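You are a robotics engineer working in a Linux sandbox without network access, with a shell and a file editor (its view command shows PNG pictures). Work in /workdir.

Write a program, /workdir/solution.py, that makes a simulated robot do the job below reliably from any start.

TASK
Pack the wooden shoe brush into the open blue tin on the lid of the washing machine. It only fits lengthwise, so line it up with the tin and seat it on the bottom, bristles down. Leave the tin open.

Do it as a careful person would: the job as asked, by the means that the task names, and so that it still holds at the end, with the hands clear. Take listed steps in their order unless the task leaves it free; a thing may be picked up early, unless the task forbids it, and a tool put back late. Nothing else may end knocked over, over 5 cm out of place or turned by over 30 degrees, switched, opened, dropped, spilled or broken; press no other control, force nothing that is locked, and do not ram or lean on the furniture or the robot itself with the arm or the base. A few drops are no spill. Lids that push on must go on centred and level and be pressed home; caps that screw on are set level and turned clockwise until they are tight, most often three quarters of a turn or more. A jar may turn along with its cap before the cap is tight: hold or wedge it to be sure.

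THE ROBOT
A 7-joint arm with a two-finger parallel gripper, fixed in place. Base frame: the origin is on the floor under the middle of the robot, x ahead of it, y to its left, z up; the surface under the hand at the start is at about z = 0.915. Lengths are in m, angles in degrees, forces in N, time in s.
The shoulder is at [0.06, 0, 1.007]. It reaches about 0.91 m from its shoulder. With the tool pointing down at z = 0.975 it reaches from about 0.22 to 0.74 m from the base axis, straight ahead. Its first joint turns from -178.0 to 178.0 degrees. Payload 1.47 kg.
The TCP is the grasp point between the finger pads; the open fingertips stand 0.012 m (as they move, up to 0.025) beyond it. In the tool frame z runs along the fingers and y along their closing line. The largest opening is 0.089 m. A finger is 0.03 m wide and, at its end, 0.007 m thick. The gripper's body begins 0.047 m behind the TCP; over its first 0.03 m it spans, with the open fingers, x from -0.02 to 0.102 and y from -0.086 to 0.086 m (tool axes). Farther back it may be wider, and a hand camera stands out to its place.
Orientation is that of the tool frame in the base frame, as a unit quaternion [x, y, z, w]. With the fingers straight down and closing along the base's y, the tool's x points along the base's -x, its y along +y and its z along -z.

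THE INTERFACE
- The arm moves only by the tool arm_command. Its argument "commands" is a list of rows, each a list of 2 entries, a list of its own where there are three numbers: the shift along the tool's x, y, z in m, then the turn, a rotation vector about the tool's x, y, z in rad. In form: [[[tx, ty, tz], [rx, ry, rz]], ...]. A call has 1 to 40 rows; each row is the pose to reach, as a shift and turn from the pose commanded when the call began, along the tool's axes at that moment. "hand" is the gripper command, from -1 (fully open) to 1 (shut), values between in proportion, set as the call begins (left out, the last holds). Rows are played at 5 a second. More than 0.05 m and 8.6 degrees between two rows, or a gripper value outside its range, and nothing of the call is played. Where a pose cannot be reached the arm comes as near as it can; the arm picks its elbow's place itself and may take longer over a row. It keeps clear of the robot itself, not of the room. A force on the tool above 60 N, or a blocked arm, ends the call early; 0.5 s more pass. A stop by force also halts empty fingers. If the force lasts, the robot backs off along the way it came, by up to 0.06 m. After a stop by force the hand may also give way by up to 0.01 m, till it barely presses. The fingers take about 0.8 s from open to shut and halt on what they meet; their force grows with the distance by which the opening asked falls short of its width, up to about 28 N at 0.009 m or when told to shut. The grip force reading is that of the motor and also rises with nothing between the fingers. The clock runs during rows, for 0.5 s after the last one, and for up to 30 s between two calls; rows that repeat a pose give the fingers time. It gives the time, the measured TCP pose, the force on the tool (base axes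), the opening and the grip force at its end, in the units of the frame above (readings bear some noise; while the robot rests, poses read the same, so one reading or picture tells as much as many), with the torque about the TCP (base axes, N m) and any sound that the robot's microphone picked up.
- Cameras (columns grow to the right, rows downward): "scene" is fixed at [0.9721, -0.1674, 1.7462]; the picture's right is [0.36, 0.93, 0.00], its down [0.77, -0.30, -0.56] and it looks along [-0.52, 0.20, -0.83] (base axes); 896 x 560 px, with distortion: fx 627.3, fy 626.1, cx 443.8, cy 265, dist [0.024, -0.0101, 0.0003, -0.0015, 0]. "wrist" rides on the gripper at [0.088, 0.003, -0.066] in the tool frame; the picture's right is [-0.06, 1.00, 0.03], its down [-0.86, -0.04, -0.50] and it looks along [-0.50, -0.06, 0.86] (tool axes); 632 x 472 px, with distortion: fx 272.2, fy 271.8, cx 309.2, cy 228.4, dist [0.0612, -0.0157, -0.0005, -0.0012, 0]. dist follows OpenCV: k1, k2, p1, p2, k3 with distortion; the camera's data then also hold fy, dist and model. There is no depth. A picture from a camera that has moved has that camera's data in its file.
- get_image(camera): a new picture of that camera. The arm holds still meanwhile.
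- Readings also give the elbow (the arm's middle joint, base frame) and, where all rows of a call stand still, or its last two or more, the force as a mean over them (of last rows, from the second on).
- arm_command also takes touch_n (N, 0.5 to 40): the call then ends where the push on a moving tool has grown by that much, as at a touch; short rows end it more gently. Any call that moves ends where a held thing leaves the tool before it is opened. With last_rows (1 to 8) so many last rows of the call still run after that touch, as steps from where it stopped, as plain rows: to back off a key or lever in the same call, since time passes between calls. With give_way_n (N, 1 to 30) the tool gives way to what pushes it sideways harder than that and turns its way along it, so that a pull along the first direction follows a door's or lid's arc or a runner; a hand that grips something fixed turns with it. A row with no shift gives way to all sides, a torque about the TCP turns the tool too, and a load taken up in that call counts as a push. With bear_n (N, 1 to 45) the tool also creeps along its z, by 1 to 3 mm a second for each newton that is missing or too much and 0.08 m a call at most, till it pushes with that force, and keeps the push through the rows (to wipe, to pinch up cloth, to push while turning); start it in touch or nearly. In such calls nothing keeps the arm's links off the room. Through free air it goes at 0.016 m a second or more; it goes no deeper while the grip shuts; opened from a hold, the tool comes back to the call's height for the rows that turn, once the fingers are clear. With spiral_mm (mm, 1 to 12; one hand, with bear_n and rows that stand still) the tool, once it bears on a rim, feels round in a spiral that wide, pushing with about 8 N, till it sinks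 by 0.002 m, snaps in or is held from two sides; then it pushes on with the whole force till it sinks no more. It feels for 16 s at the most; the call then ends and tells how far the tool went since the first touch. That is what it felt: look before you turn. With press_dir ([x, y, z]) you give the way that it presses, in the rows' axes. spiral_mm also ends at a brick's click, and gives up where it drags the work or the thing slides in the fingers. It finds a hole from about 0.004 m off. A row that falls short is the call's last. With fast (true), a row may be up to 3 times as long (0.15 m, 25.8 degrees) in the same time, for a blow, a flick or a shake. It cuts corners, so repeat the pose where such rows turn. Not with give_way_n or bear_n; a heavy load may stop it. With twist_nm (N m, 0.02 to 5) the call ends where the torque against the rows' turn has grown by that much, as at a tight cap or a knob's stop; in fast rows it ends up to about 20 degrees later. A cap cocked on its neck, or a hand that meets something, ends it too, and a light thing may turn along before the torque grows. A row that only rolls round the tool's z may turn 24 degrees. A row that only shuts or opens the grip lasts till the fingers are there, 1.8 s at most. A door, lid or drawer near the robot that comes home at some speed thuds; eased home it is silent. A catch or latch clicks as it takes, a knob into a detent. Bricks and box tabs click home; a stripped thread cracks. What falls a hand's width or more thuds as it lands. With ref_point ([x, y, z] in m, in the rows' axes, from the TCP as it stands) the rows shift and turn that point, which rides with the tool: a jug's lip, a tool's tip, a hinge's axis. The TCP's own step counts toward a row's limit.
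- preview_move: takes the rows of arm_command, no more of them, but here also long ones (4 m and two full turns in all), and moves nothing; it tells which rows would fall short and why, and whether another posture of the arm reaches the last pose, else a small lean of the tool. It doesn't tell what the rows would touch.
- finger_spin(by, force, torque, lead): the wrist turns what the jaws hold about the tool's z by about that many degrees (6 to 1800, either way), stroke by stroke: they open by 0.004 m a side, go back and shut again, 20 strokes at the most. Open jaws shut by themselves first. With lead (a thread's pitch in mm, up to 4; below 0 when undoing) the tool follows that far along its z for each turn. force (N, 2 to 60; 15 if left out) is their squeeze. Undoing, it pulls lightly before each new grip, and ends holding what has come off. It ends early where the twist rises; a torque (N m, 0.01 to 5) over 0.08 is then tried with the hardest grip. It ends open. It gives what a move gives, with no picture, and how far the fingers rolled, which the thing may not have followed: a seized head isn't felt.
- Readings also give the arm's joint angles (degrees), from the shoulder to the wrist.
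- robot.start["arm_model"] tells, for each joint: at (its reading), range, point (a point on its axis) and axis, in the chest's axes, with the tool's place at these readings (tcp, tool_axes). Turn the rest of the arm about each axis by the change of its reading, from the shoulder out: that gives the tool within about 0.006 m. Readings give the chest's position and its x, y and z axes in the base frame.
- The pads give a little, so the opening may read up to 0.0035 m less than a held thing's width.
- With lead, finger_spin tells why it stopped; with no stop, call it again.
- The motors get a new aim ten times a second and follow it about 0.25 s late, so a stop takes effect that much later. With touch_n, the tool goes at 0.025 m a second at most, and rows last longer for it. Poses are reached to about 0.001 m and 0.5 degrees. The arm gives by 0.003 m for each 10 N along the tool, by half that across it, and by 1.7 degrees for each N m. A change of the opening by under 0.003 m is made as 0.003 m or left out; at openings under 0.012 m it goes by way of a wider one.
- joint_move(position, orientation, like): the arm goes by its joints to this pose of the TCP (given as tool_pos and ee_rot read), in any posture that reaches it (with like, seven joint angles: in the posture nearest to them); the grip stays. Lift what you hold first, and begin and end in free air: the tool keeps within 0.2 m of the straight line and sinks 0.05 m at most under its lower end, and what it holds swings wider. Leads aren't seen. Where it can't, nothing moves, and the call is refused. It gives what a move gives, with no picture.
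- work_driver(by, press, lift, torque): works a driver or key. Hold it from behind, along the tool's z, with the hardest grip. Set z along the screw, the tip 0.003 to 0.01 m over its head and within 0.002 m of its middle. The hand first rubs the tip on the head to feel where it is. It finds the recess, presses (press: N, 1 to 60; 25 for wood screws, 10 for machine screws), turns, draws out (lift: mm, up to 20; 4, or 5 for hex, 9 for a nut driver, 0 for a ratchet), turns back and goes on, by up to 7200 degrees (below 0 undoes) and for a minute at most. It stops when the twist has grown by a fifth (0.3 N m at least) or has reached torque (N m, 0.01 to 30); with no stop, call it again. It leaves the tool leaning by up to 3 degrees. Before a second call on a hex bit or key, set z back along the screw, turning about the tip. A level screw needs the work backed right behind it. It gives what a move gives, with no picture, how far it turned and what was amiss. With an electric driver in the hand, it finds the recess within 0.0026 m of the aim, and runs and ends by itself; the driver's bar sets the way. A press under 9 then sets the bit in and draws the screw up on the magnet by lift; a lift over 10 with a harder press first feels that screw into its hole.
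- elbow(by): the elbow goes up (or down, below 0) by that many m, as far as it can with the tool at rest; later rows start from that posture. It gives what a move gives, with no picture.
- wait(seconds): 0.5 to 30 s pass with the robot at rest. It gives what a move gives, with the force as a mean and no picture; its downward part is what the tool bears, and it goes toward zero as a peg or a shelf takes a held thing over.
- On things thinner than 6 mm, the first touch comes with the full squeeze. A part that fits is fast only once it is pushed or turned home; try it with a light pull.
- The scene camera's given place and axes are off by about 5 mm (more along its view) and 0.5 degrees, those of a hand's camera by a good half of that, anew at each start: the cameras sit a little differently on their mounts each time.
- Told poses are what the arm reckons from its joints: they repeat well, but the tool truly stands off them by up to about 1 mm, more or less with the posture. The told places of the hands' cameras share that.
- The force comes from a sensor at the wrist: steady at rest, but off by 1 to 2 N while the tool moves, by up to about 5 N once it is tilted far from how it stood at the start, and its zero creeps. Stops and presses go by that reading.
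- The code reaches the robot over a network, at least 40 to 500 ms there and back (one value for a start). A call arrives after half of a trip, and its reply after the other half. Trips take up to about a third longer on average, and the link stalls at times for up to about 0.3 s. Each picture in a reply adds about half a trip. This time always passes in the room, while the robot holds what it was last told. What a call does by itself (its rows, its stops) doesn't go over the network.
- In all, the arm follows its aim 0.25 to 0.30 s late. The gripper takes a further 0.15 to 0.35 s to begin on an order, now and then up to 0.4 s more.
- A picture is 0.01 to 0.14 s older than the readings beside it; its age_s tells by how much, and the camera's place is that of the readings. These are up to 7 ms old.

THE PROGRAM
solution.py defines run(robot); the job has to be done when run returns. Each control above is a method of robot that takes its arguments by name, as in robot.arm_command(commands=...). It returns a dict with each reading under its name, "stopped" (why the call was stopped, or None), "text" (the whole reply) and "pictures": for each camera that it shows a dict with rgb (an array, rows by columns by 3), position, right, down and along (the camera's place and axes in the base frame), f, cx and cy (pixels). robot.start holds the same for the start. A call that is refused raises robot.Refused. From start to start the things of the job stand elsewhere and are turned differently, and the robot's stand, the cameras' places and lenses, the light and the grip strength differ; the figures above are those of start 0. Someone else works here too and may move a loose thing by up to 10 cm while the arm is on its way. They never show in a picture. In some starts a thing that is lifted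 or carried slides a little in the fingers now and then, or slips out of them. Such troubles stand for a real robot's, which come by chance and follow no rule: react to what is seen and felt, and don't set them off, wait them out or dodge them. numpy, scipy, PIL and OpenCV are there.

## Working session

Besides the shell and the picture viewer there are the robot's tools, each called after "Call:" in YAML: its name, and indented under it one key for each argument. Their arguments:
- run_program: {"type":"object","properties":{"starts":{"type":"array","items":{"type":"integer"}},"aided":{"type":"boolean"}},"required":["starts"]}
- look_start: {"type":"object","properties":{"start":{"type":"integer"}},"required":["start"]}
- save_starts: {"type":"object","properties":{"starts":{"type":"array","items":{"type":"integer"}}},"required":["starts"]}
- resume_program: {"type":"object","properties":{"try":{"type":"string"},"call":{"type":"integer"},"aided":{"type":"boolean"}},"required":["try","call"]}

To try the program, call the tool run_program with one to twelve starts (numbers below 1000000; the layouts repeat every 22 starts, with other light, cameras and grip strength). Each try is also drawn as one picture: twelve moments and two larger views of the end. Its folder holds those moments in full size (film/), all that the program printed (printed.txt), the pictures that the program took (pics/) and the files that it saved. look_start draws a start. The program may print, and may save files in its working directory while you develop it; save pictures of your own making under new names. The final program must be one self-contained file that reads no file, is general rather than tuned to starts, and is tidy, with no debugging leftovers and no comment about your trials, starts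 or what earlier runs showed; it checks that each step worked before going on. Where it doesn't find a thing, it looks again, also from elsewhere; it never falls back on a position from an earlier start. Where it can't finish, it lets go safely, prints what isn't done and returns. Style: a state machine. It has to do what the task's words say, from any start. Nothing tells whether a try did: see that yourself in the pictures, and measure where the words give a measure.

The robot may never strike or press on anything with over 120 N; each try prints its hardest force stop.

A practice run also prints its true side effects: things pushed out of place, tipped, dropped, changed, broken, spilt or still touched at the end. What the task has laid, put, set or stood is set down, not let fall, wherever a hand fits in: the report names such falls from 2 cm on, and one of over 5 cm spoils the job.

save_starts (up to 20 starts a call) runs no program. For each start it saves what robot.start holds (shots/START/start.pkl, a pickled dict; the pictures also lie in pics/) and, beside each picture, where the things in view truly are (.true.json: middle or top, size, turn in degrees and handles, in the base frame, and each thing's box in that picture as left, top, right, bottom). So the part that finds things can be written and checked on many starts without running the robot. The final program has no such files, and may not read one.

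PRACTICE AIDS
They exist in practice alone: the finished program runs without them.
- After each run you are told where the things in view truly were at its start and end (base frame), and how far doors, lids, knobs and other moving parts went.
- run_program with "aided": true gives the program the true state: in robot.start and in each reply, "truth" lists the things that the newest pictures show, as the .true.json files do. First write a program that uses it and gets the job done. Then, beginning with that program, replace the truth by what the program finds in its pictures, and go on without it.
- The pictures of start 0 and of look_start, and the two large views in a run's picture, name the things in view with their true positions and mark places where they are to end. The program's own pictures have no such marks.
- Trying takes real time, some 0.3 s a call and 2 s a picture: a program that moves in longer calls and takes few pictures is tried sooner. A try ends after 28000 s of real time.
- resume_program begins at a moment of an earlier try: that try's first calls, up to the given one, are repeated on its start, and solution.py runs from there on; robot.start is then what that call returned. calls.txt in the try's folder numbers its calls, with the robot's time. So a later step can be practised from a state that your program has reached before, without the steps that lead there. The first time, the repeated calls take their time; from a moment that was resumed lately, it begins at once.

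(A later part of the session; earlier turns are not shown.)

View /workdir/m.png

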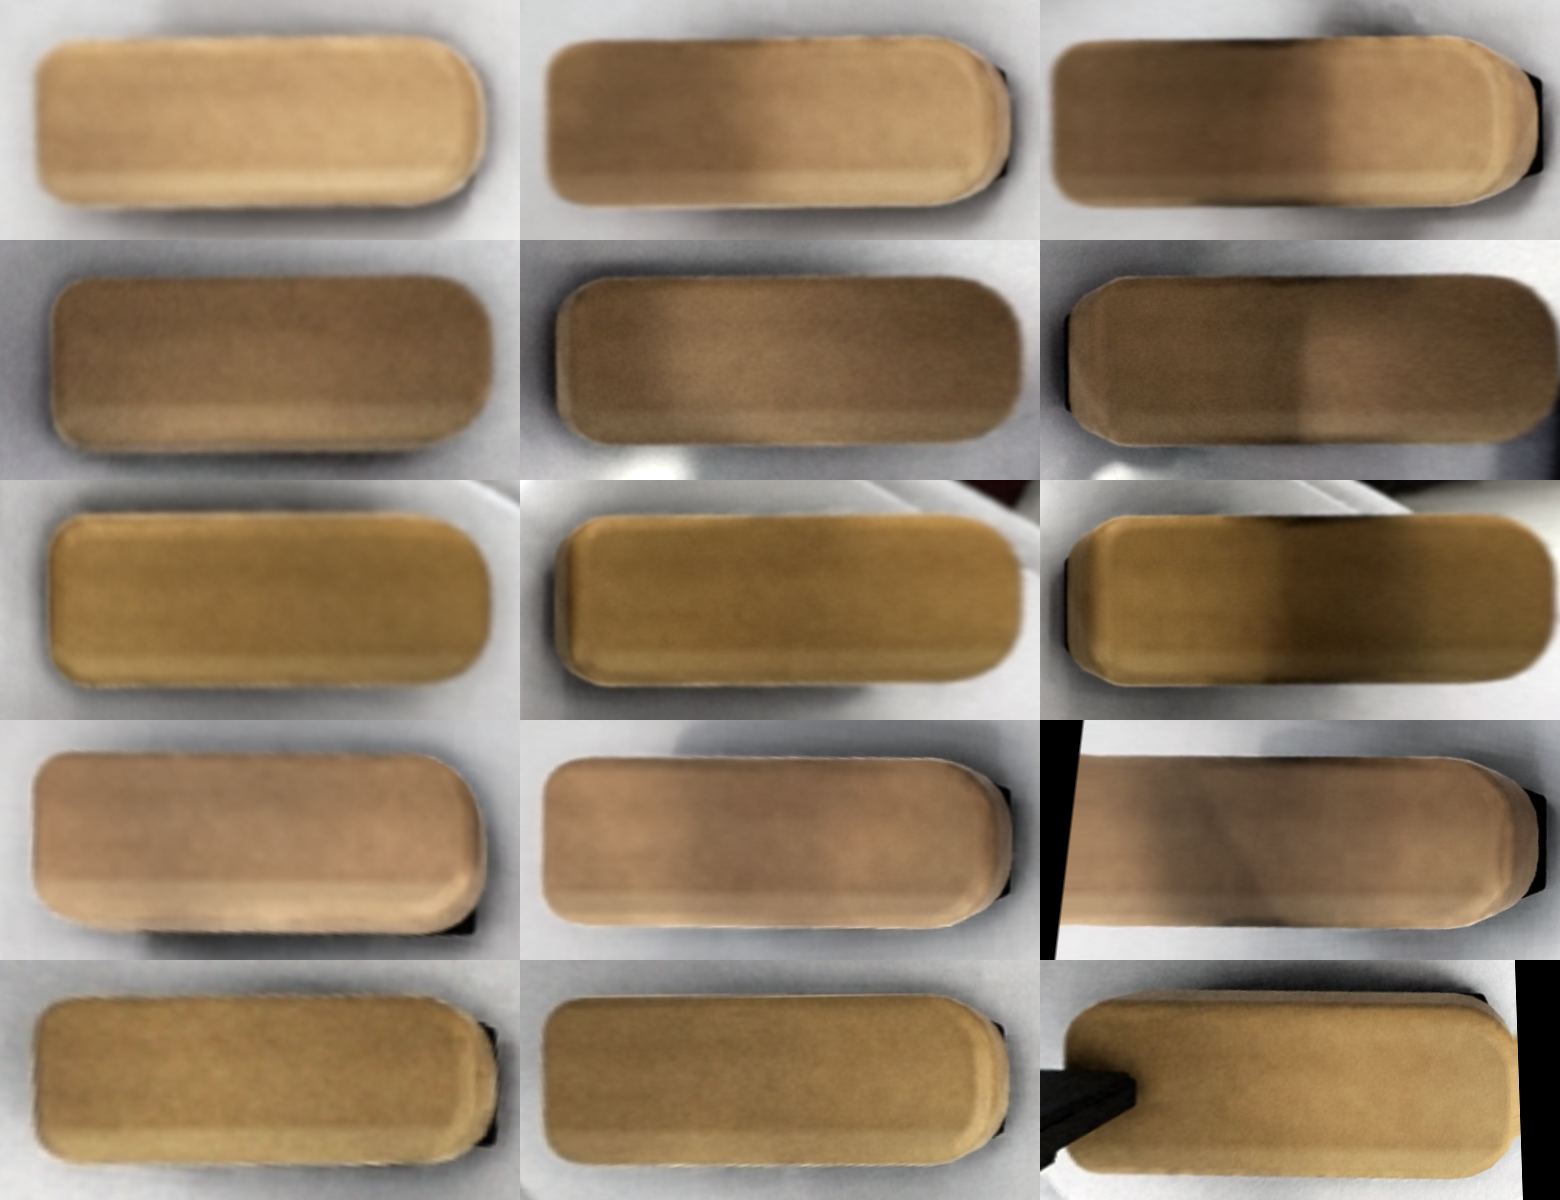

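```bash
cd /workdir && ls && cat src/a_geometry.py src/b_models.py src/c_vision.py
```

```text
base.py
dev.py
m.png
m2.png
pics
runs
shots
solution.py
src
start0
t1.py
t2.py
t3.py
t4.py
t5.py
tr.py
vis.py
"""Pack the wooden shoe brush into the open blue tin, lengthwise and bristles down.

Poses are 4x4 matrices in the base frame; lengths are in m and angles in degrees.
The frames of the brush and of the tin sit in the middle of their undersides, with x
along their length and z up. The tin's hinge is on its +y side.
"""
import itertools
from dataclasses import dataclass, replace

import cv2
import numpy as np
from scipy import ndimage
from scipy.optimize import least_squares
from scipy.spatial.transform import Rotation

UP = np.array([0.0, 0.0, 1.0])


# ---------------------------------------------------------------- geometry

def shift(x=0.0, y=0.0, z=0.0):
    pose = np.eye(4)
    pose[:3, 3] = x, y, z
    return pose


def turn(x=0.0, y=0.0, z=0.0):
    pose = np.eye(4)
    pose[:3, :3] = cv2.Rodrigues(np.radians([float(x), float(y), float(z)]))[0]
    return pose


def inverse(pose):
    return np.linalg.inv(pose)


def apply(pose, points):
    """Points (n, 3) under one pose or under a stack of poses."""
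    return points @ np.swapaxes(pose[..., :3, :3], -1, -2) + pose[..., None, :3, 3]


def unit(vectors):
    return vectors / np.maximum(np.linalg.norm(vectors, axis=-1, keepdims=True), 1e-9)


def rotation_vector(pose):
    return Rotation.from_matrix(pose[:3, :3]).as_rotvec(degrees=True)


def gap(a, b):
    """Distance and angle between two poses."""
    step = inverse(a) @ b
    return np.linalg.norm(step[:3, 3]), np.linalg.norm(rotation_vector(step))


def heading(vector):
    return np.degrees(np.arctan2(vector[1], vector[0]))


def tilt_of(pose):
    return np.degrees(np.arccos(np.clip(pose[2, 2], -1, 1)))


def corners(low, high):
    return np.array(list(itertools.product(*zip(low, high))))


def line(poses, step, angle_step):
    """Evenly spaced poses through the given ones, without the first."""
    out = []
    for a, b in zip(poses, poses[1:]):
        distance, angle = gap(a, b)
        count = int(max(distance / step, angle / angle_step)) + 1
        move = inverse(a) @ b
        spin = rotation_vector(move)
        out += [a @ shift(*move[:3, 3] * t) @ turn(*spin * t) for t in np.arange(1, count + 1) / count]
    return np.array(out)


def rounded_outline(length, width, radius, z):
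    angles = np.radians([start + a for start in (0, 90, 180, 270) for a in np.linspace(0, 90, 5)])
    signs = np.repeat([[1, 1], [-1, 1], [-1, -1], [1, -1]], 5, axis=0)
    xy = signs * (length / 2 - radius, width / 2 - radius) + radius * np.c_[np.cos(angles), np.sin(angles)]
    return np.c_[xy, np.full(len(xy), z)]


# ---------------------------------------------------------------- shapes of the things

@dataclass(frozen=True)
class Brush:
    pose: np.ndarray
    length: float = 0.110
    width: float = 0.042
    height: float = 0.040
    bristle_height: float = 0.018
    radius: float = 0.013
    fillet: float = 0.005
    fillet2: float = 0.003
    colour = "wood"

    def parts(self):
        """The wooden block, as one convex set of points."""
        f, g = self.fillet, self.fillet2
        layers = [(g, self.bristle_height), (0.3 * g, self.bristle_height + 0.3 * g), (0.0, self.bristle_height + g),
                  (0.0, self.height - f), (0.3 * f, self.height - 0.3 * f), (f, self.height)]
        return [np.vstack([rounded_outline(self.length - 2 * inset, self.width - 2 * inset, self.radius - inset, z)
                           for inset, z in layers])]

    def sharp(self, points):
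        return np.ones(len(points), bool)


@dataclass(frozen=True)
class Tin:
    pose: np.ndarray
    scale: float = 1.0
    lid_angle: float = 110.0
    L: float = 0.12
    W: float = 0.09
    H: float = 0.06
    R: float = 0.008
    py: float = 0.045
    pz: float = 0.062
    ll: float = 0.12
    lw: float = 0.09
    lt: float = 0.003
    colour = "blue"

    def hinge(self):
        return shift(0, self.py * self.scale, self.pz * self.scale) @ turn(x=-self.lid_angle)

    def parts(self):
        s = self.scale
        body = np.vstack([rounded_outline(self.L, self.W, self.R, z) for z in (0.0, self.H)]) * s
        return [body, apply(self.hinge(), corners((-self.ll / 2, -self.lw, 0), (self.ll / 2, 0, self.lt)) * s)]

    def sharp(self, points):
        """The glossy walls mirror the surface near their foot, where the outline fades."""
        return points[:, 2] > 0.035


@dataclass(frozen=True)
class Fingertips:
    pose: np.ndarray
    opening: float
    xa: float = 0.0135
    xb: float = 0.0153
    ya: float = -0.0005
    yb: float = 0.0071
    za: float = 0.0096
    zb: float = 0.0098
    colour = "dark"

    def parts(self):
        g = self.opening / 2
        plate = np.vstack([corners((-self.xa, g + self.ya, -0.02), (self.xa, g + 0.002, self.za)),
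                           corners((-self.xb, g + 0.002, -0.02), (self.xb, g + self.yb, self.zb))])
        return [plate, plate * (1, -1, 1)]

    def sharp(self, points):
        """Only the ends and the far edges of the plates stand free of the linkage."""
        return (points[:, 2] > 0.002) | ((points[:, 0] < -0.01) & (points[:, 2] > -0.018))


# ---------------------------------------------------------------- vision

class View:
    """An undistorted, white-balanced picture with its camera and colour masks."""

    def __init__(self, picture, offset=(0.0, 0.0, 0.0)):
        self.position = np.asarray(picture["position"], float) + offset
        axes = np.array([picture["right"], picture["down"], picture["along"]], float).T
        self.axes = Rotation.from_matrix(axes).as_matrix()
        self.focal = np.array([picture["f"], picture.get("fy", picture["f"])])
        self.centre = np.array([picture["cx"], picture["cy"]])
        raw = np.asarray(picture["rgb"], np.float32)
        matrix = np.array([[self.focal[0], 0, self.centre[0]], [0, self.focal[1], self.centre[1]], [0, 0, 1]])
        maps = cv2.initUndistortRectifyMap(matrix, np.asarray(picture.get("dist", np.zeros(5)), float), None,
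                                           matrix, raw.shape[1::-1], cv2.CV_32FC1)
        self.valid = cv2.remap(np.ones(raw.shape[:2], np.float32), *maps, cv2.INTER_LINEAR) > 0.99
        rgb = cv2.remap(raw, *maps, cv2.INTER_LINEAR, borderMode=cv2.BORDER_REPLICATE)
        unclipped = rgb[rgb.max(axis=2) < 250]
        lightness = unclipped.min(axis=1)
        self.rgb = rgb / np.maximum(np.median(unclipped[lightness >= np.percentile(lightness, 70)], axis=0), 1)
        smooth = cv2.GaussianBlur(self.rgb, (0, 0), 1.0)
        red, green, blue = cv2.split(smooth)
        is_wood = (red - blue > 0.15 * (red + blue) + 0.02) & (green - blue > 0.25 * (red - blue)) & (red > 0.16)
        is_blue = blue - red > 0.2 * (red + blue) + 0.025
        is_dark = (smooth.max(axis=2) < 0.25) & ~is_wood & ~is_blue
        masks = {"wood": is_wood, "blue": is_blue, "dark": is_dark, "bare": ~(is_wood | is_blue | is_dark)}
        self.masks = {name: mask & self.valid for name, mask in masks.items()}

    def project(self, points):
        local = (points - self.position) @ self.axes
        return local[:, :2] / np.maximum(local[:, 2:], 0.005) * self.focal + self.centre

    def point_at(self, pixel, z):
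        """Where the ray through a pixel meets the height z."""
        ray = self.axes @ np.append((pixel - self.centre) / self.focal, 1.0)
        return self.position + ray * (z - self.position[2]) / min(ray[2], -0.05)


def sample(image, pixels):
    pixels = np.clip(pixels, -10, 5000).astype(np.float32)
    return cv2.remap(image.astype(np.float32), pixels[..., 0], pixels[..., 1], cv2.INTER_LINEAR)


def adjusted(thing, changes):
    """The thing with its pose (in its own axes) and its measures changed by these amounts."""
    changes = dict(changes)
    move = [changes.pop(name, 0.0) for name in ("x", "y", "z", "roll", "pitch", "yaw")]
    return replace(thing, pose=thing.pose @ shift(*move[:3]) @ turn(*move[3:]),
                   **{name: getattr(thing, name) + change for name, change in changes.items()})


def outline(thing, view):
    """Points on the thing's outline in a view: weights over its vertices, pixels and outward normals."""
    parts = thing.parts()
    vertices = np.vstack(parts)
    projected = view.project(apply(thing.pose, vertices)).astype(np.float32)
    starts = np.cumsum([0] + [len(part) for part in parts])
    hulls = [a + cv2.convexHull(projected[a:b], returnPoints=False).ravel() for a, b in zip(starts, starts[1:])]
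    weights, normals = [], []
    for hull in hulls:
        following = np.roll(hull, -1)
        sides = projected[following] - projected[hull]
        run = np.append(0, np.cumsum(np.linalg.norm(sides, axis=1)))
        at = np.arange(1.0, run[-1], max(3.0, run[-1] / 400))
        side = np.searchsorted(run, at) - 1
        share = (at - run[side]) / (run[side + 1] - run[side])
        weight = np.zeros((len(at), len(vertices)))
        weight[np.arange(len(at)), hull[side]] = 1 - share
        weight[np.arange(len(at)), following[side]] = share
        pixels = view.project(apply(thing.pose, weight @ vertices))
        keep = thing.sharp(weight @ vertices) & np.all((pixels > 0) & (pixels < view.valid.shape[::-1]), axis=1)
        for other in hulls:
            if other is not hull:
                keep &= np.array([cv2.pointPolygonTest(projected[other], tuple(p), True) < -8 for p in pixels], bool)
        weights.append(weight[keep])
        normals.append(unit(sides[side][keep][:, ::-1] * (1, -1)))
    weights = np.vstack(weights)
    return weights, view.project(apply(thing.pose, weights @ vertices)), np.vstack(normals)


def edge_offsets(view, colour, pixels, normals, reach):
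    """How far along each normal the colour ends, to a fraction of a pixel; NaN where it doesn't."""
    if not len(pixels):
        return np.zeros(0)
    steps = np.arange(-reach - 2.5, reach + 3.0)
    inside = sample(view.masks[colour], pixels[:, None] + steps[:, None] * normals[:, None]) > 0.5
    ends = inside[:, :-3] & inside[:, 1:-2] & ~inside[:, 2:-1] & ~inside[:, 3:]
    places = np.where(ends, steps[1:-2] + 0.5, 1e3)
    offsets = places[np.arange(len(pixels)), np.abs(places).argmin(axis=1)]
    found = ends.any(axis=1)
    across = np.linspace(-3, 3, 25)
    for _ in range(2):
        spots = pixels[:, None] + (offsets[:, None] + across)[..., None] * normals[:, None]
        profile = sample(view.rgb, spots)
        outer = profile[:, -3:].mean(axis=1, keepdims=True)
        contrast = profile[:, :3].mean(axis=1, keepdims=True) - outer
        strength = (contrast ** 2).sum(axis=2)
        cover = np.clip(2 * ((profile - outer) * contrast).sum(axis=2) / (strength + 1e-9) - 0.5, 0, 1)
        offsets = offsets + (cover.mean(axis=1) - 0.5) * 6.25
    found &= (strength[:, 0] > 0.15 ** 2) & (sample(view.valid, spots).min(axis=1) > 0.99)
    return np.where(found, offsets, np.nan)


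def refine(thing, views, spread, reaches=(14, 9, 5, 3, 3)):
    """Fits the thing's outline to the edges in the views. spread says what may change, and about how much.

    Returns the fitted thing and the share of its outline that lies on edges.
    """
    names, scales = list(spread), np.array(list(spread.values()))
    changes = np.zeros(len(names))

    def changed(values):
        return adjusted(thing, zip(names, values * scales))

    def residuals(values, matches, tolerance):
        trial = changed(values)
        vertices = apply(trial.pose, np.vstack(trial.parts()))
        errors = np.concatenate([((view.project(weights @ vertices) - edges) * normals).sum(axis=1)
                                 for view, weights, edges, normals in matches])
        robust = tolerance * np.sign(errors) * np.sqrt(np.log1p((errors / tolerance) ** 2))
        return np.append(0.5 * robust, values)

    for reach in reaches:
        matches = []
        for view in views:
            weights, pixels, normals = outline(changed(changes), view)
            offsets = edge_offsets(view, thing.colour, pixels, normals, reach)
            seen = np.isfinite(offsets)
            matches.append((view, weights[seen], (pixels + offsets[:, None] * normals)[seen], normals[seen]))
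        changes = least_squares(residuals, changes, args=(matches, reach / 4), method="lm",
                                xtol=1e-3, ftol=1e-4).x
    fitted = changed(changes)
    offsets = np.concatenate([edge_offsets(view, thing.colour, *outline(fitted, view)[1:], 3) for view in views])
    return fitted, np.count_nonzero(np.abs(offsets) < 1.5) / max(len(offsets), 30)


def silhouette(pose, parts, view):
    """The parts drawn at half the picture's size."""
    canvas = np.zeros(view.valid[::2, ::2].shape, np.uint8)
    for part in parts:
        pixels = np.round(view.project(apply(pose, part)) * 4).astype(np.int32)
        cv2.fillConvexPoly(canvas, cv2.convexHull(pixels), 1, shift=3)
    return canvas > 0


def centroid(half_size_mask):
    moments = cv2.moments(half_size_mask.view(np.uint8), True)
    return 2 * np.array([moments["m10"], moments["m01"]]) / max(moments["m00"], 1)


def blobs(view, colour, z):
    """The largest patches of a colour that may lie on the machines, at half the picture's size."""
    mask = ndimage.binary_opening(view.masks[colour], np.ones((2, 2)))[::2, ::2]
    labels, count = ndimage.label(ndimage.binary_dilation(mask, iterations=3 if colour == "blue" else 1))
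    sizes = ndimage.sum_labels(mask, labels, np.arange(1, count + 1))
    found = []
    for index in np.argsort(-sizes)[:12]:
        blob = ndimage.binary_fill_holes(ndimage.binary_closing(mask & (labels == index + 1), iterations=2))
        x, y, _ = view.point_at(centroid(blob), z)
        if sizes[index] > 80 and 0.3 < x < 1.05 and abs(y) < 0.6:
            found.append(blob)
    return found[:3]


def match_blob(guesses, view, blob):
    """Slides each guess over the blob, and turns and slides the best ones until they cover it best."""
    parts = guesses[0].parts()
    middle = np.vstack(parts).mean(axis=0, keepdims=True)
    bare = view.masks["bare"][::2, ::2] & ~blob
    size, target = np.count_nonzero(blob), centroid(blob)

    def overlap(pose):
        drawn = silhouette(pose, parts, view)
        return np.count_nonzero(drawn & blob) / (size + np.count_nonzero(drawn & bare))

    def centred(pose):
        point = apply(pose, middle)[0]
        goal = view.point_at(target, point[2])
        pose = shift(*goal - point) @ pose
        for _ in range(3):
            drawn = silhouette(pose, parts, view) & (blob | bare)
            if drawn.any():
                pose = shift(*goal - view.point_at(centroid(drawn), point[2])) @ pose
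        return pose

    def polished(pose):
        for step in (0.008, 0.008, 0.008, 0.004, 0.004, 0.004, 0.002, 0.002, 0.002):
            pivot = shift(*apply(pose, middle)[0])
            moves = [np.eye(4)] + [move for s in (-step, step) for move in
                                   (shift(x=s), shift(y=s), pivot @ turn(z=800 * s) @ inverse(pivot))]
            pose = max((move @ pose for move in moves), key=overlap)
        return pose

    poses = sorted((centred(guess.pose) for guess in guesses), key=overlap)[-3:]
    best = max(map(polished, poses), key=overlap)
    return replace(guesses[0], pose=best), overlap(best)
```

```bash
cd /workdir && cat dev.py t4.py base.py solution.py t2.py; ls runs
```

```text
import pickle,json,numpy as np,cv2
def shot(i):
    s=pickle.load(open(f'shots/{i}/start.pkl','rb')); t=[]
    for j in (i,i%22,i%22+22):
        for c in ('scene','wrist'):
            try: t+=json.load(open(f'shots/{j}/pics/000_{c}.true.json'))['things']
            except Exception: pass
    return s,t
def get(t,n):
    r=[x for x in t if x['name']==n]
    if not r: return None
    r=r[0]
    z=r['foot_top_z'][0] if 'foot_top_z' in r else r['top'][2]-.002
    return np.array([*r.get('centre',r.get('top'))[:2],z]),r['yaw']
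def draw(S,view,things,k=1):
    im=(np.clip(view.rgb*.8,0,1)**.7*255).astype(np.uint8)[...,::-1].copy()
    im=cv2.resize(im,None,fx=k,fy=k,interpolation=cv2.INTER_CUBIC)
    for th in things:
        w,p,n=S.outline(th,view); o=S.edge_offsets(view,th.colour,p,n,3)
        for q,e in zip(p,o):
            cv2.circle(im,tuple(np.round(((q+.5)*k-.5)*8).astype(int)),8,(0,255,0) if abs(e)<1 else (0,255,255) if np.isfinite(e) else (0,0,255),-1,cv2.LINE_AA,3)
    return im
def mont(ims,n,f='m.png'):
    h,w=ims[0].shape[:2]; ims=[cv2.resize(i,(w,h)) for i in ims]
    while len(ims)%n: ims.append(ims[0]*0)
    cv2.imwrite(f,np.vstack([np.hstack(ims[r:r+n]) for r in range(0,len(ims),n)]))
def joint(S,items,shape,iters=5,reaches=(14,9,5,3,3)):
    """items: [thing,views,spread]; shape: dict name->sigma"""
    names=list(shape); sc=np.array(list(shape.values())); d=np.zeros(len(names))
    for it in range(iters):
        H=np.eye(len(names)); g=d.copy(); outs=[]
        for th0,views,spread in items:
            base=S.adjusted(th0,zip(names,d*sc)); th,su=S.refine(base,views,spread,reaches); outs.append((th,su))
            if su<.4: continue
            M=[]
            for v in views:
                w,p,n=S.outline(th,v); o=S.edge_offsets(v,th.colour,p,n,4); k=np.isfinite(o); M.append((v,w[k],(p+o[:,None]*n)[k],n[k]))
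            def res(t):
                V=S.apply(t.pose,np.vstack(t.parts())); return np.concatenate([((v.project(w@V)-e)*n).sum(1) for v,w,e,n in M])
            r=res(th); W=.5/np.sqrt(1+(r/1.)**2)
            J=lambda D: np.array([(res(S.adjusted(th,{k:s*.01}))-r)/.01*W for k,s in D.items()]).T
            A,B=J(spread),J(shape)
            rel=S.inverse(base.pose)@th.pose; cur=dict(zip(('x','y','z','roll','pitch','yaw'),[*rel[:3,3],*S.rotation_vector(rel)]))
            u=np.array([(cur[k] if k in cur else getattr(th,k)-getattr(base,k))/s for k,s in spread.items()])
            Ai=np.linalg.inv(A.T@A+np.eye(len(u))); 
            H+=B.T@B-B.T@A@Ai@A.T@B; g+=B.T@(r*W)-B.T@A@Ai@(A.T@(r*W)+u)
        d-=np.linalg.solve(H,g)
    print({k:round(float(getattr(items[0][0],k)+x),5) for k,x in zip(names,d*sc)},np.round(np.sqrt(np.diag(np.linalg.inv(H)))*sc*1e3,2))
    return outs
def tool(l):
    from scipy.spatial.transform import Rotation
    T=np.eye(4); T[:3,3]=l['tool_pos']; T[:3,:3]=Rotation.from_quat(l['ee_rot']).as_matrix(); return T
import vis as S, time
from dev import *
from vis import *
np.set_printoptions(precision=1,suppress=True,linewidth=200)
B=[];T=[];tb=[];tt=[]
for r,i in (('003_start10',10),('005_start4',4),('005_start9',9),('005_start19',19),('003_start7',7),('004_start6',6)):
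    s,_=shot(i); f,_=refine(Fingertips(tool(s),s['grip_width']),[View(s['pictures']['wrist'])],dict(x=.003,y=.003,z=.003,roll=.3,pitch=.3,yaw=.3),(35,20,10,5,3,3))
    off=-(inverse(tool(s))@f.pose)[:3,3]
    for tag,o,l in pickle.load(open(f'runs/{r}/log.pkl','rb')):
        if 'wrist' not in o['pictures']: continue
        v=View(o['pictures']['wrist'],tool(l)[:3,:3]@off)
        if tag in('b0','b1','b2','held') and not (i==7 and tag in ('b2','held')):
            p,y=get(o['truth'],'shoe brush'); B.append([Brush(shift(*p)@turn(z=y)),[v],dict(x=.002,y=.002,z=.002,yaw=1,pitch=.3,roll=.3)]); tb.append((i,tag,tool(l)))
        if tag in('tin0','tin1','tin3','hover0','hover1'):
            p,y=get(o['truth'],'laces tin'); T.append([Tin(shift(*p)@turn(z=y)),[v],dict(x=.002,y=.002,z=.002,yaw=1,pitch=.3,roll=.3)]); tt.append((i,tag,tool(l)))
for nm,I,tg,sh in (('m',B,tb,dict(length=.0002,width=.001,height=.0003,bristle_height=.003,radius=.003,fillet=.002,fillet2=.002)),('m2',T,tt,dict(L=.0002,W=.001,H=.0002,R=.003,py=.002,pz=.002,ll=.002,lw=.002,lt=.002))):
    o=joint(S,I,sh)
    for it,(th,su),(i,tag,P) in zip(I,o,tg): print(i,tag,P[:3,:3].T@(th.pose-it[0].pose)[:3,3]*1e3,rotation_vector(inverse(it[0].pose)@th.pose),round(su,2),end=' ; ')
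    print()
    ims=[draw(S,it[1][0],[th]) for it,(th,su) in zip(I,o)]
    mont([ims[k] for k in ((0,2,3,6,7,10) if nm=='m' else (0,4,5,6,7,8,9,10,11))],3,nm+'.png')
import numpy as np, pickle
from scipy.spatial.transform import Rotation as Rot
LOG=[]
def down(yaw,tilt=0):
    c,s=np.cos(yaw),np.sin(yaw)
    x=np.array([c,s,0]); z=np.array([0,0,-1.])
    return np.column_stack([x,np.cross(z,x),z])@Rot.from_euler('y',tilt,degrees=True).as_matrix()
class A:
    def __init__(s,robot): s.r=robot; s.last=robot.start
    def pose(s): return np.array(s.last['tool_pos']),Rot.from_quat(s.last['ee_rot']).as_matrix()
    def show(s,tag):
        l=s.last; tag and print(tag,l['tool_pos'],l['force'],l['grip_width'],l['joint angles'],(l['stopped'] or '')[:40])
    def move(s,p,R,step=.04,tag='',**k):
        p0,R0=s.pose(); d=R0.T@(p-p0); w=Rot.from_matrix(R0.T@R).as_rotvec()
        n=int(max(np.linalg.norm(d)/step,np.degrees(np.linalg.norm(w))/8))+1
        s.last=s.r.arm_command(commands=[[list(d*i/n),list(w*i/n)] for i in range(1,n+1)],**k); s.show(tag)
        tag and print('   err',np.round((s.pose()[0]-p)*1000,1),np.round(np.degrees(Rot.from_matrix(s.pose()[1]@R.T).as_rotvec()),2))
    def hand(s,h,n=5):
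        s.last=s.r.arm_command(commands=[[[0,0,0],[0,0,0]]]*n,hand=h); s.show(f'hand {h}')
    def pic(s,tag,c='wrist'):
        o=s.r.get_image(camera=c); LOG.append((tag,o,{k:v for k,v in s.last.items() if k!='pictures'})); return o
    def jm(s,p,R,tag=''):
        az=np.degrees(np.arctan2(p[1],p[0]-.06)); yaw=np.degrees(np.arctan2(R[1,0],R[0,0]))
        s.last=s.r.joint_move(position=list(p),orientation=list(Rot.from_matrix(R).as_quat()),like=[az,20,0,70,0,100,(az-yaw+180)%360-180]); s.show(tag)
        print('   err',np.round((s.pose()[0]-p)*1000,1),np.round(np.degrees(Rot.from_matrix(s.pose()[1]@R.T).as_rotvec()),2))
    def th(s,n): return [t for t in s.last['truth'] if t['name']==n and 'centre' in t][0]
U=np.array([0,0,1.])
import numpy as np, pickle
from scipy.spatial.transform import Rotation as Rot
LOG=[]
def down(yaw,tilt=0):
    c,s=np.cos(yaw),np.sin(yaw)
    x=np.array([c,s,0]); z=np.array([0,0,-1.])
    return np.column_stack([x,np.cross(z,x),z])@Rot.from_euler('y',tilt,degrees=True).as_matrix()
class A:
    def __init__(s,robot): s.r=robot; s.last=robot.start
    def pose(s): return np.array(s.last['tool_pos']),Rot.from_quat(s.last['ee_rot']).as_matrix()
    def show(s,tag):
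        l=s.last; tag and print(tag,l['tool_pos'],l['force'],l['grip_width'],l['joint angles'],(l['stopped'] or '')[:40])
    def move(s,p,R,step=.04,tag='',**k):
        p0,R0=s.pose(); d=R0.T@(p-p0); w=Rot.from_matrix(R0.T@R).as_rotvec()
        n=int(max(np.linalg.norm(d)/step,np.degrees(np.linalg.norm(w))/8))+1
        s.last=s.r.arm_command(commands=[[list(d*i/n),list(w*i/n)] for i in range(1,n+1)],**k); s.show(tag)
        tag and print('   err',np.round((s.pose()[0]-p)*1000,1),np.round(np.degrees(Rot.from_matrix(s.pose()[1]@R.T).as_rotvec()),2))
    def hand(s,h,n=5):
        s.last=s.r.arm_command(commands=[[[0,0,0],[0,0,0]]]*n,hand=h); s.show(f'hand {h}')
    def pic(s,tag,c='wrist'):
        o=s.r.get_image(camera=c); LOG.append((tag,o,{k:v for k,v in s.last.items() if k!='pictures'})); return o
    def jm(s,p,R,tag=''):
        az=np.degrees(np.arctan2(p[1],p[0]-.06)); yaw=np.degrees(np.arctan2(R[1,0],R[0,0]))
        s.last=s.r.joint_move(position=list(p),orientation=list(Rot.from_matrix(R).as_quat()),like=[az,20,0,70,0,100,(az-yaw+180)%360-180]); s.show(tag)
        print('   err',np.round((s.pose()[0]-p)*1000,1),np.round(np.degrees(Rot.from_matrix(s.pose()[1]@R.T).as_rotvec()),2))
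    def th(s,n): return [t for t in s.last['truth'] if t['name']==n and 'centre' in t][0]
U=np.array([0,0,1.])
def run(robot):
    a=A(robot); T=robot.start['truth']
    try:
        b=[t for t in T if t['name']=='shoe brush'][0]; t=[t for t in T if t['name']=='laces tin'][0]
        z0=b['foot_top_z'][0]; tp=np.array([*t.get('top',t.get('centre'))[:2],z0])
        out=lambda y: y if np.cos(y)>0 else y+np.pi
        al=out(np.radians(t['yaw']))
        a.jm(np.array([.42,0,1.2]),down(0),'home')
        a.move(tp+.2*U,down(al),tag='over'); a.pic('tin0')
        def obj(n):
            t=a.th(n); y=np.radians(t['yaw']); return np.array([*t['centre'][:2],z0]),y,np.array([np.cos(y),np.sin(y),0]),np.array([-np.sin(y),np.cos(y),0])
        tin=lambda: obj('laces tin')
        bp=np.array([*b['centre'][:2],z0]); by=np.radians(b['yaw'])
        a.move(bp*[.9,1,1]+.19*U,down(out(by))); a.pic('b0')
        for k in range(3):
            bp,by,_,_=obj('shoe brush'); R=down(out(by))
            a.move(bp+.1*U,R,hand=-.6); a.pic('b1')
            a.move(bp+.0477*U,R,touch_n=6,tag='down'); a.pic('b2')
            if np.linalg.norm(obj('shoe brush')[0]-bp)<.002: break
            a.move(bp+.1*U,R)
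        a.hand(1,1); a.move(bp+.1*U,R); a.pic('held'); a.move(bp*[.8,1,1]+.22*U,R)
        c,y,ex,ey=tin(); a.move(c+.22*U,down(al)); a.pic('hover0')
        def at(dx,o,h,lean=11.5):
            R=Rot.from_rotvec(ex*np.radians(lean)).as_matrix()@down(out(y))
            return c+ex*dx+ey*o+U*h-R[:,2]*.0237,R
        def rep(tag):
            b=a.th('shoe brush'); t=a.th('laces tin'); p=a.pose()[0]
            print(tag,'tcp-tin',np.round([(p-tin()[0])@ex*1e3,(p-tin()[0])@ey*1e3,(p[2]-z0)*1e3],1),'brush-tin',np.round((obj('shoe brush')[0]-tin()[0])@ex*1e3,1),'foot',round(b['foot_top_z'][0]-z0,3),b['yaw'],b['tilt'],'tin moved',np.round([(tin()[0]-c)@ex*1e3,(tin()[0]-c)@ey*1e3],1),t['yaw'],t['tilt'],a.last['force'],a.last['moment'],a.last['grip_width'],bool(a.last['stopped']))
        for dx in (0,.001,-.001,.002,-.002,.003,-.003,.005,-.005,.007):
            c,y,ex,ey=tin()
            a.move(*at(dx,0,.1)); a.move(*at(dx,0,.1)); 
            if dx==0: a.pic('hover1')
            a.move(*at(dx,.001,.055),step=.004,touch_n=3); rep(f'dx {dx}')
            if dx==0 and not a.last['stopped']:
                for d in (.004,.0055,-.003,-.0045,.003,.0045,-.003):
                    a.move(*at(d,.001,.055),step=.002); rep(f'  push {d}')
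                a.move(*at(-.002,.001,.055),step=.002)
            p,R=a.pose(); a.move(p+U*.045,R,step=.008)
        c,y,ex,ey=tin()
        a.move(*at(0,0,.1)); a.move(*at(0,0,.055),step=.004,touch_n=3); a.move(*at(0,.004,.024),step=.003,touch_n=3); rep('seat'); a.pic('seat'); a.pic('seat','scene')
        a.hand(1-2*.047/.089,1); rep('open')
        p,R=a.pose(); a.move(p-R[:,2]*.04,R,step=.005); rep('out')
        a.move(c+.16*U,down(al)); rep('end'); a.pic('end')
    finally:
        pickle.dump(LOG,open('log.pkl','wb'))
import vis as S, time
from dev import *
from vis import *
np.set_printoptions(precision=1,suppress=True)
for i in range(32):
    s,t=shot(i); t0=time.time(); v=View(s['pictures']['scene']); out=f'{i:2d} '
    for cls,name,ys in ((Tin,'laces tin',range(0,360,15)),(Brush,'shoe brush',range(0,180,15))):
        p,y=get(t,name); res=[]
        for b in blobs(v,cls.colour,.96):
            th,sc=match_blob([cls(shift(z=.928)@turn(z=a)) for a in ys],v,b)
            th,su=refine(th,[v],dict(x=.02,y=.02,z=.005,yaw=10),(6,3))
            res.append((su,sc,th))
        res.sort(key=lambda r:-r[0]); su,sc,th=res[0]; m=ys[-1]+15
        out+=f"{(th.pose[:3,3]-p)*1e3} {(heading(th.pose[:3,0])-y+m/2)%m-m/2:.1f} {sc:.2f} {su:.2f} {[(round(r[1],2),round(r[0],2)) for r in res[1:]]} | ".replace('np.float64','')
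    print(out,f'{time.time()-t0:.1f}s')
003_start10
003_start7
003_start9
004_start4
004_start6
005_start19
005_start4
005_start9
```

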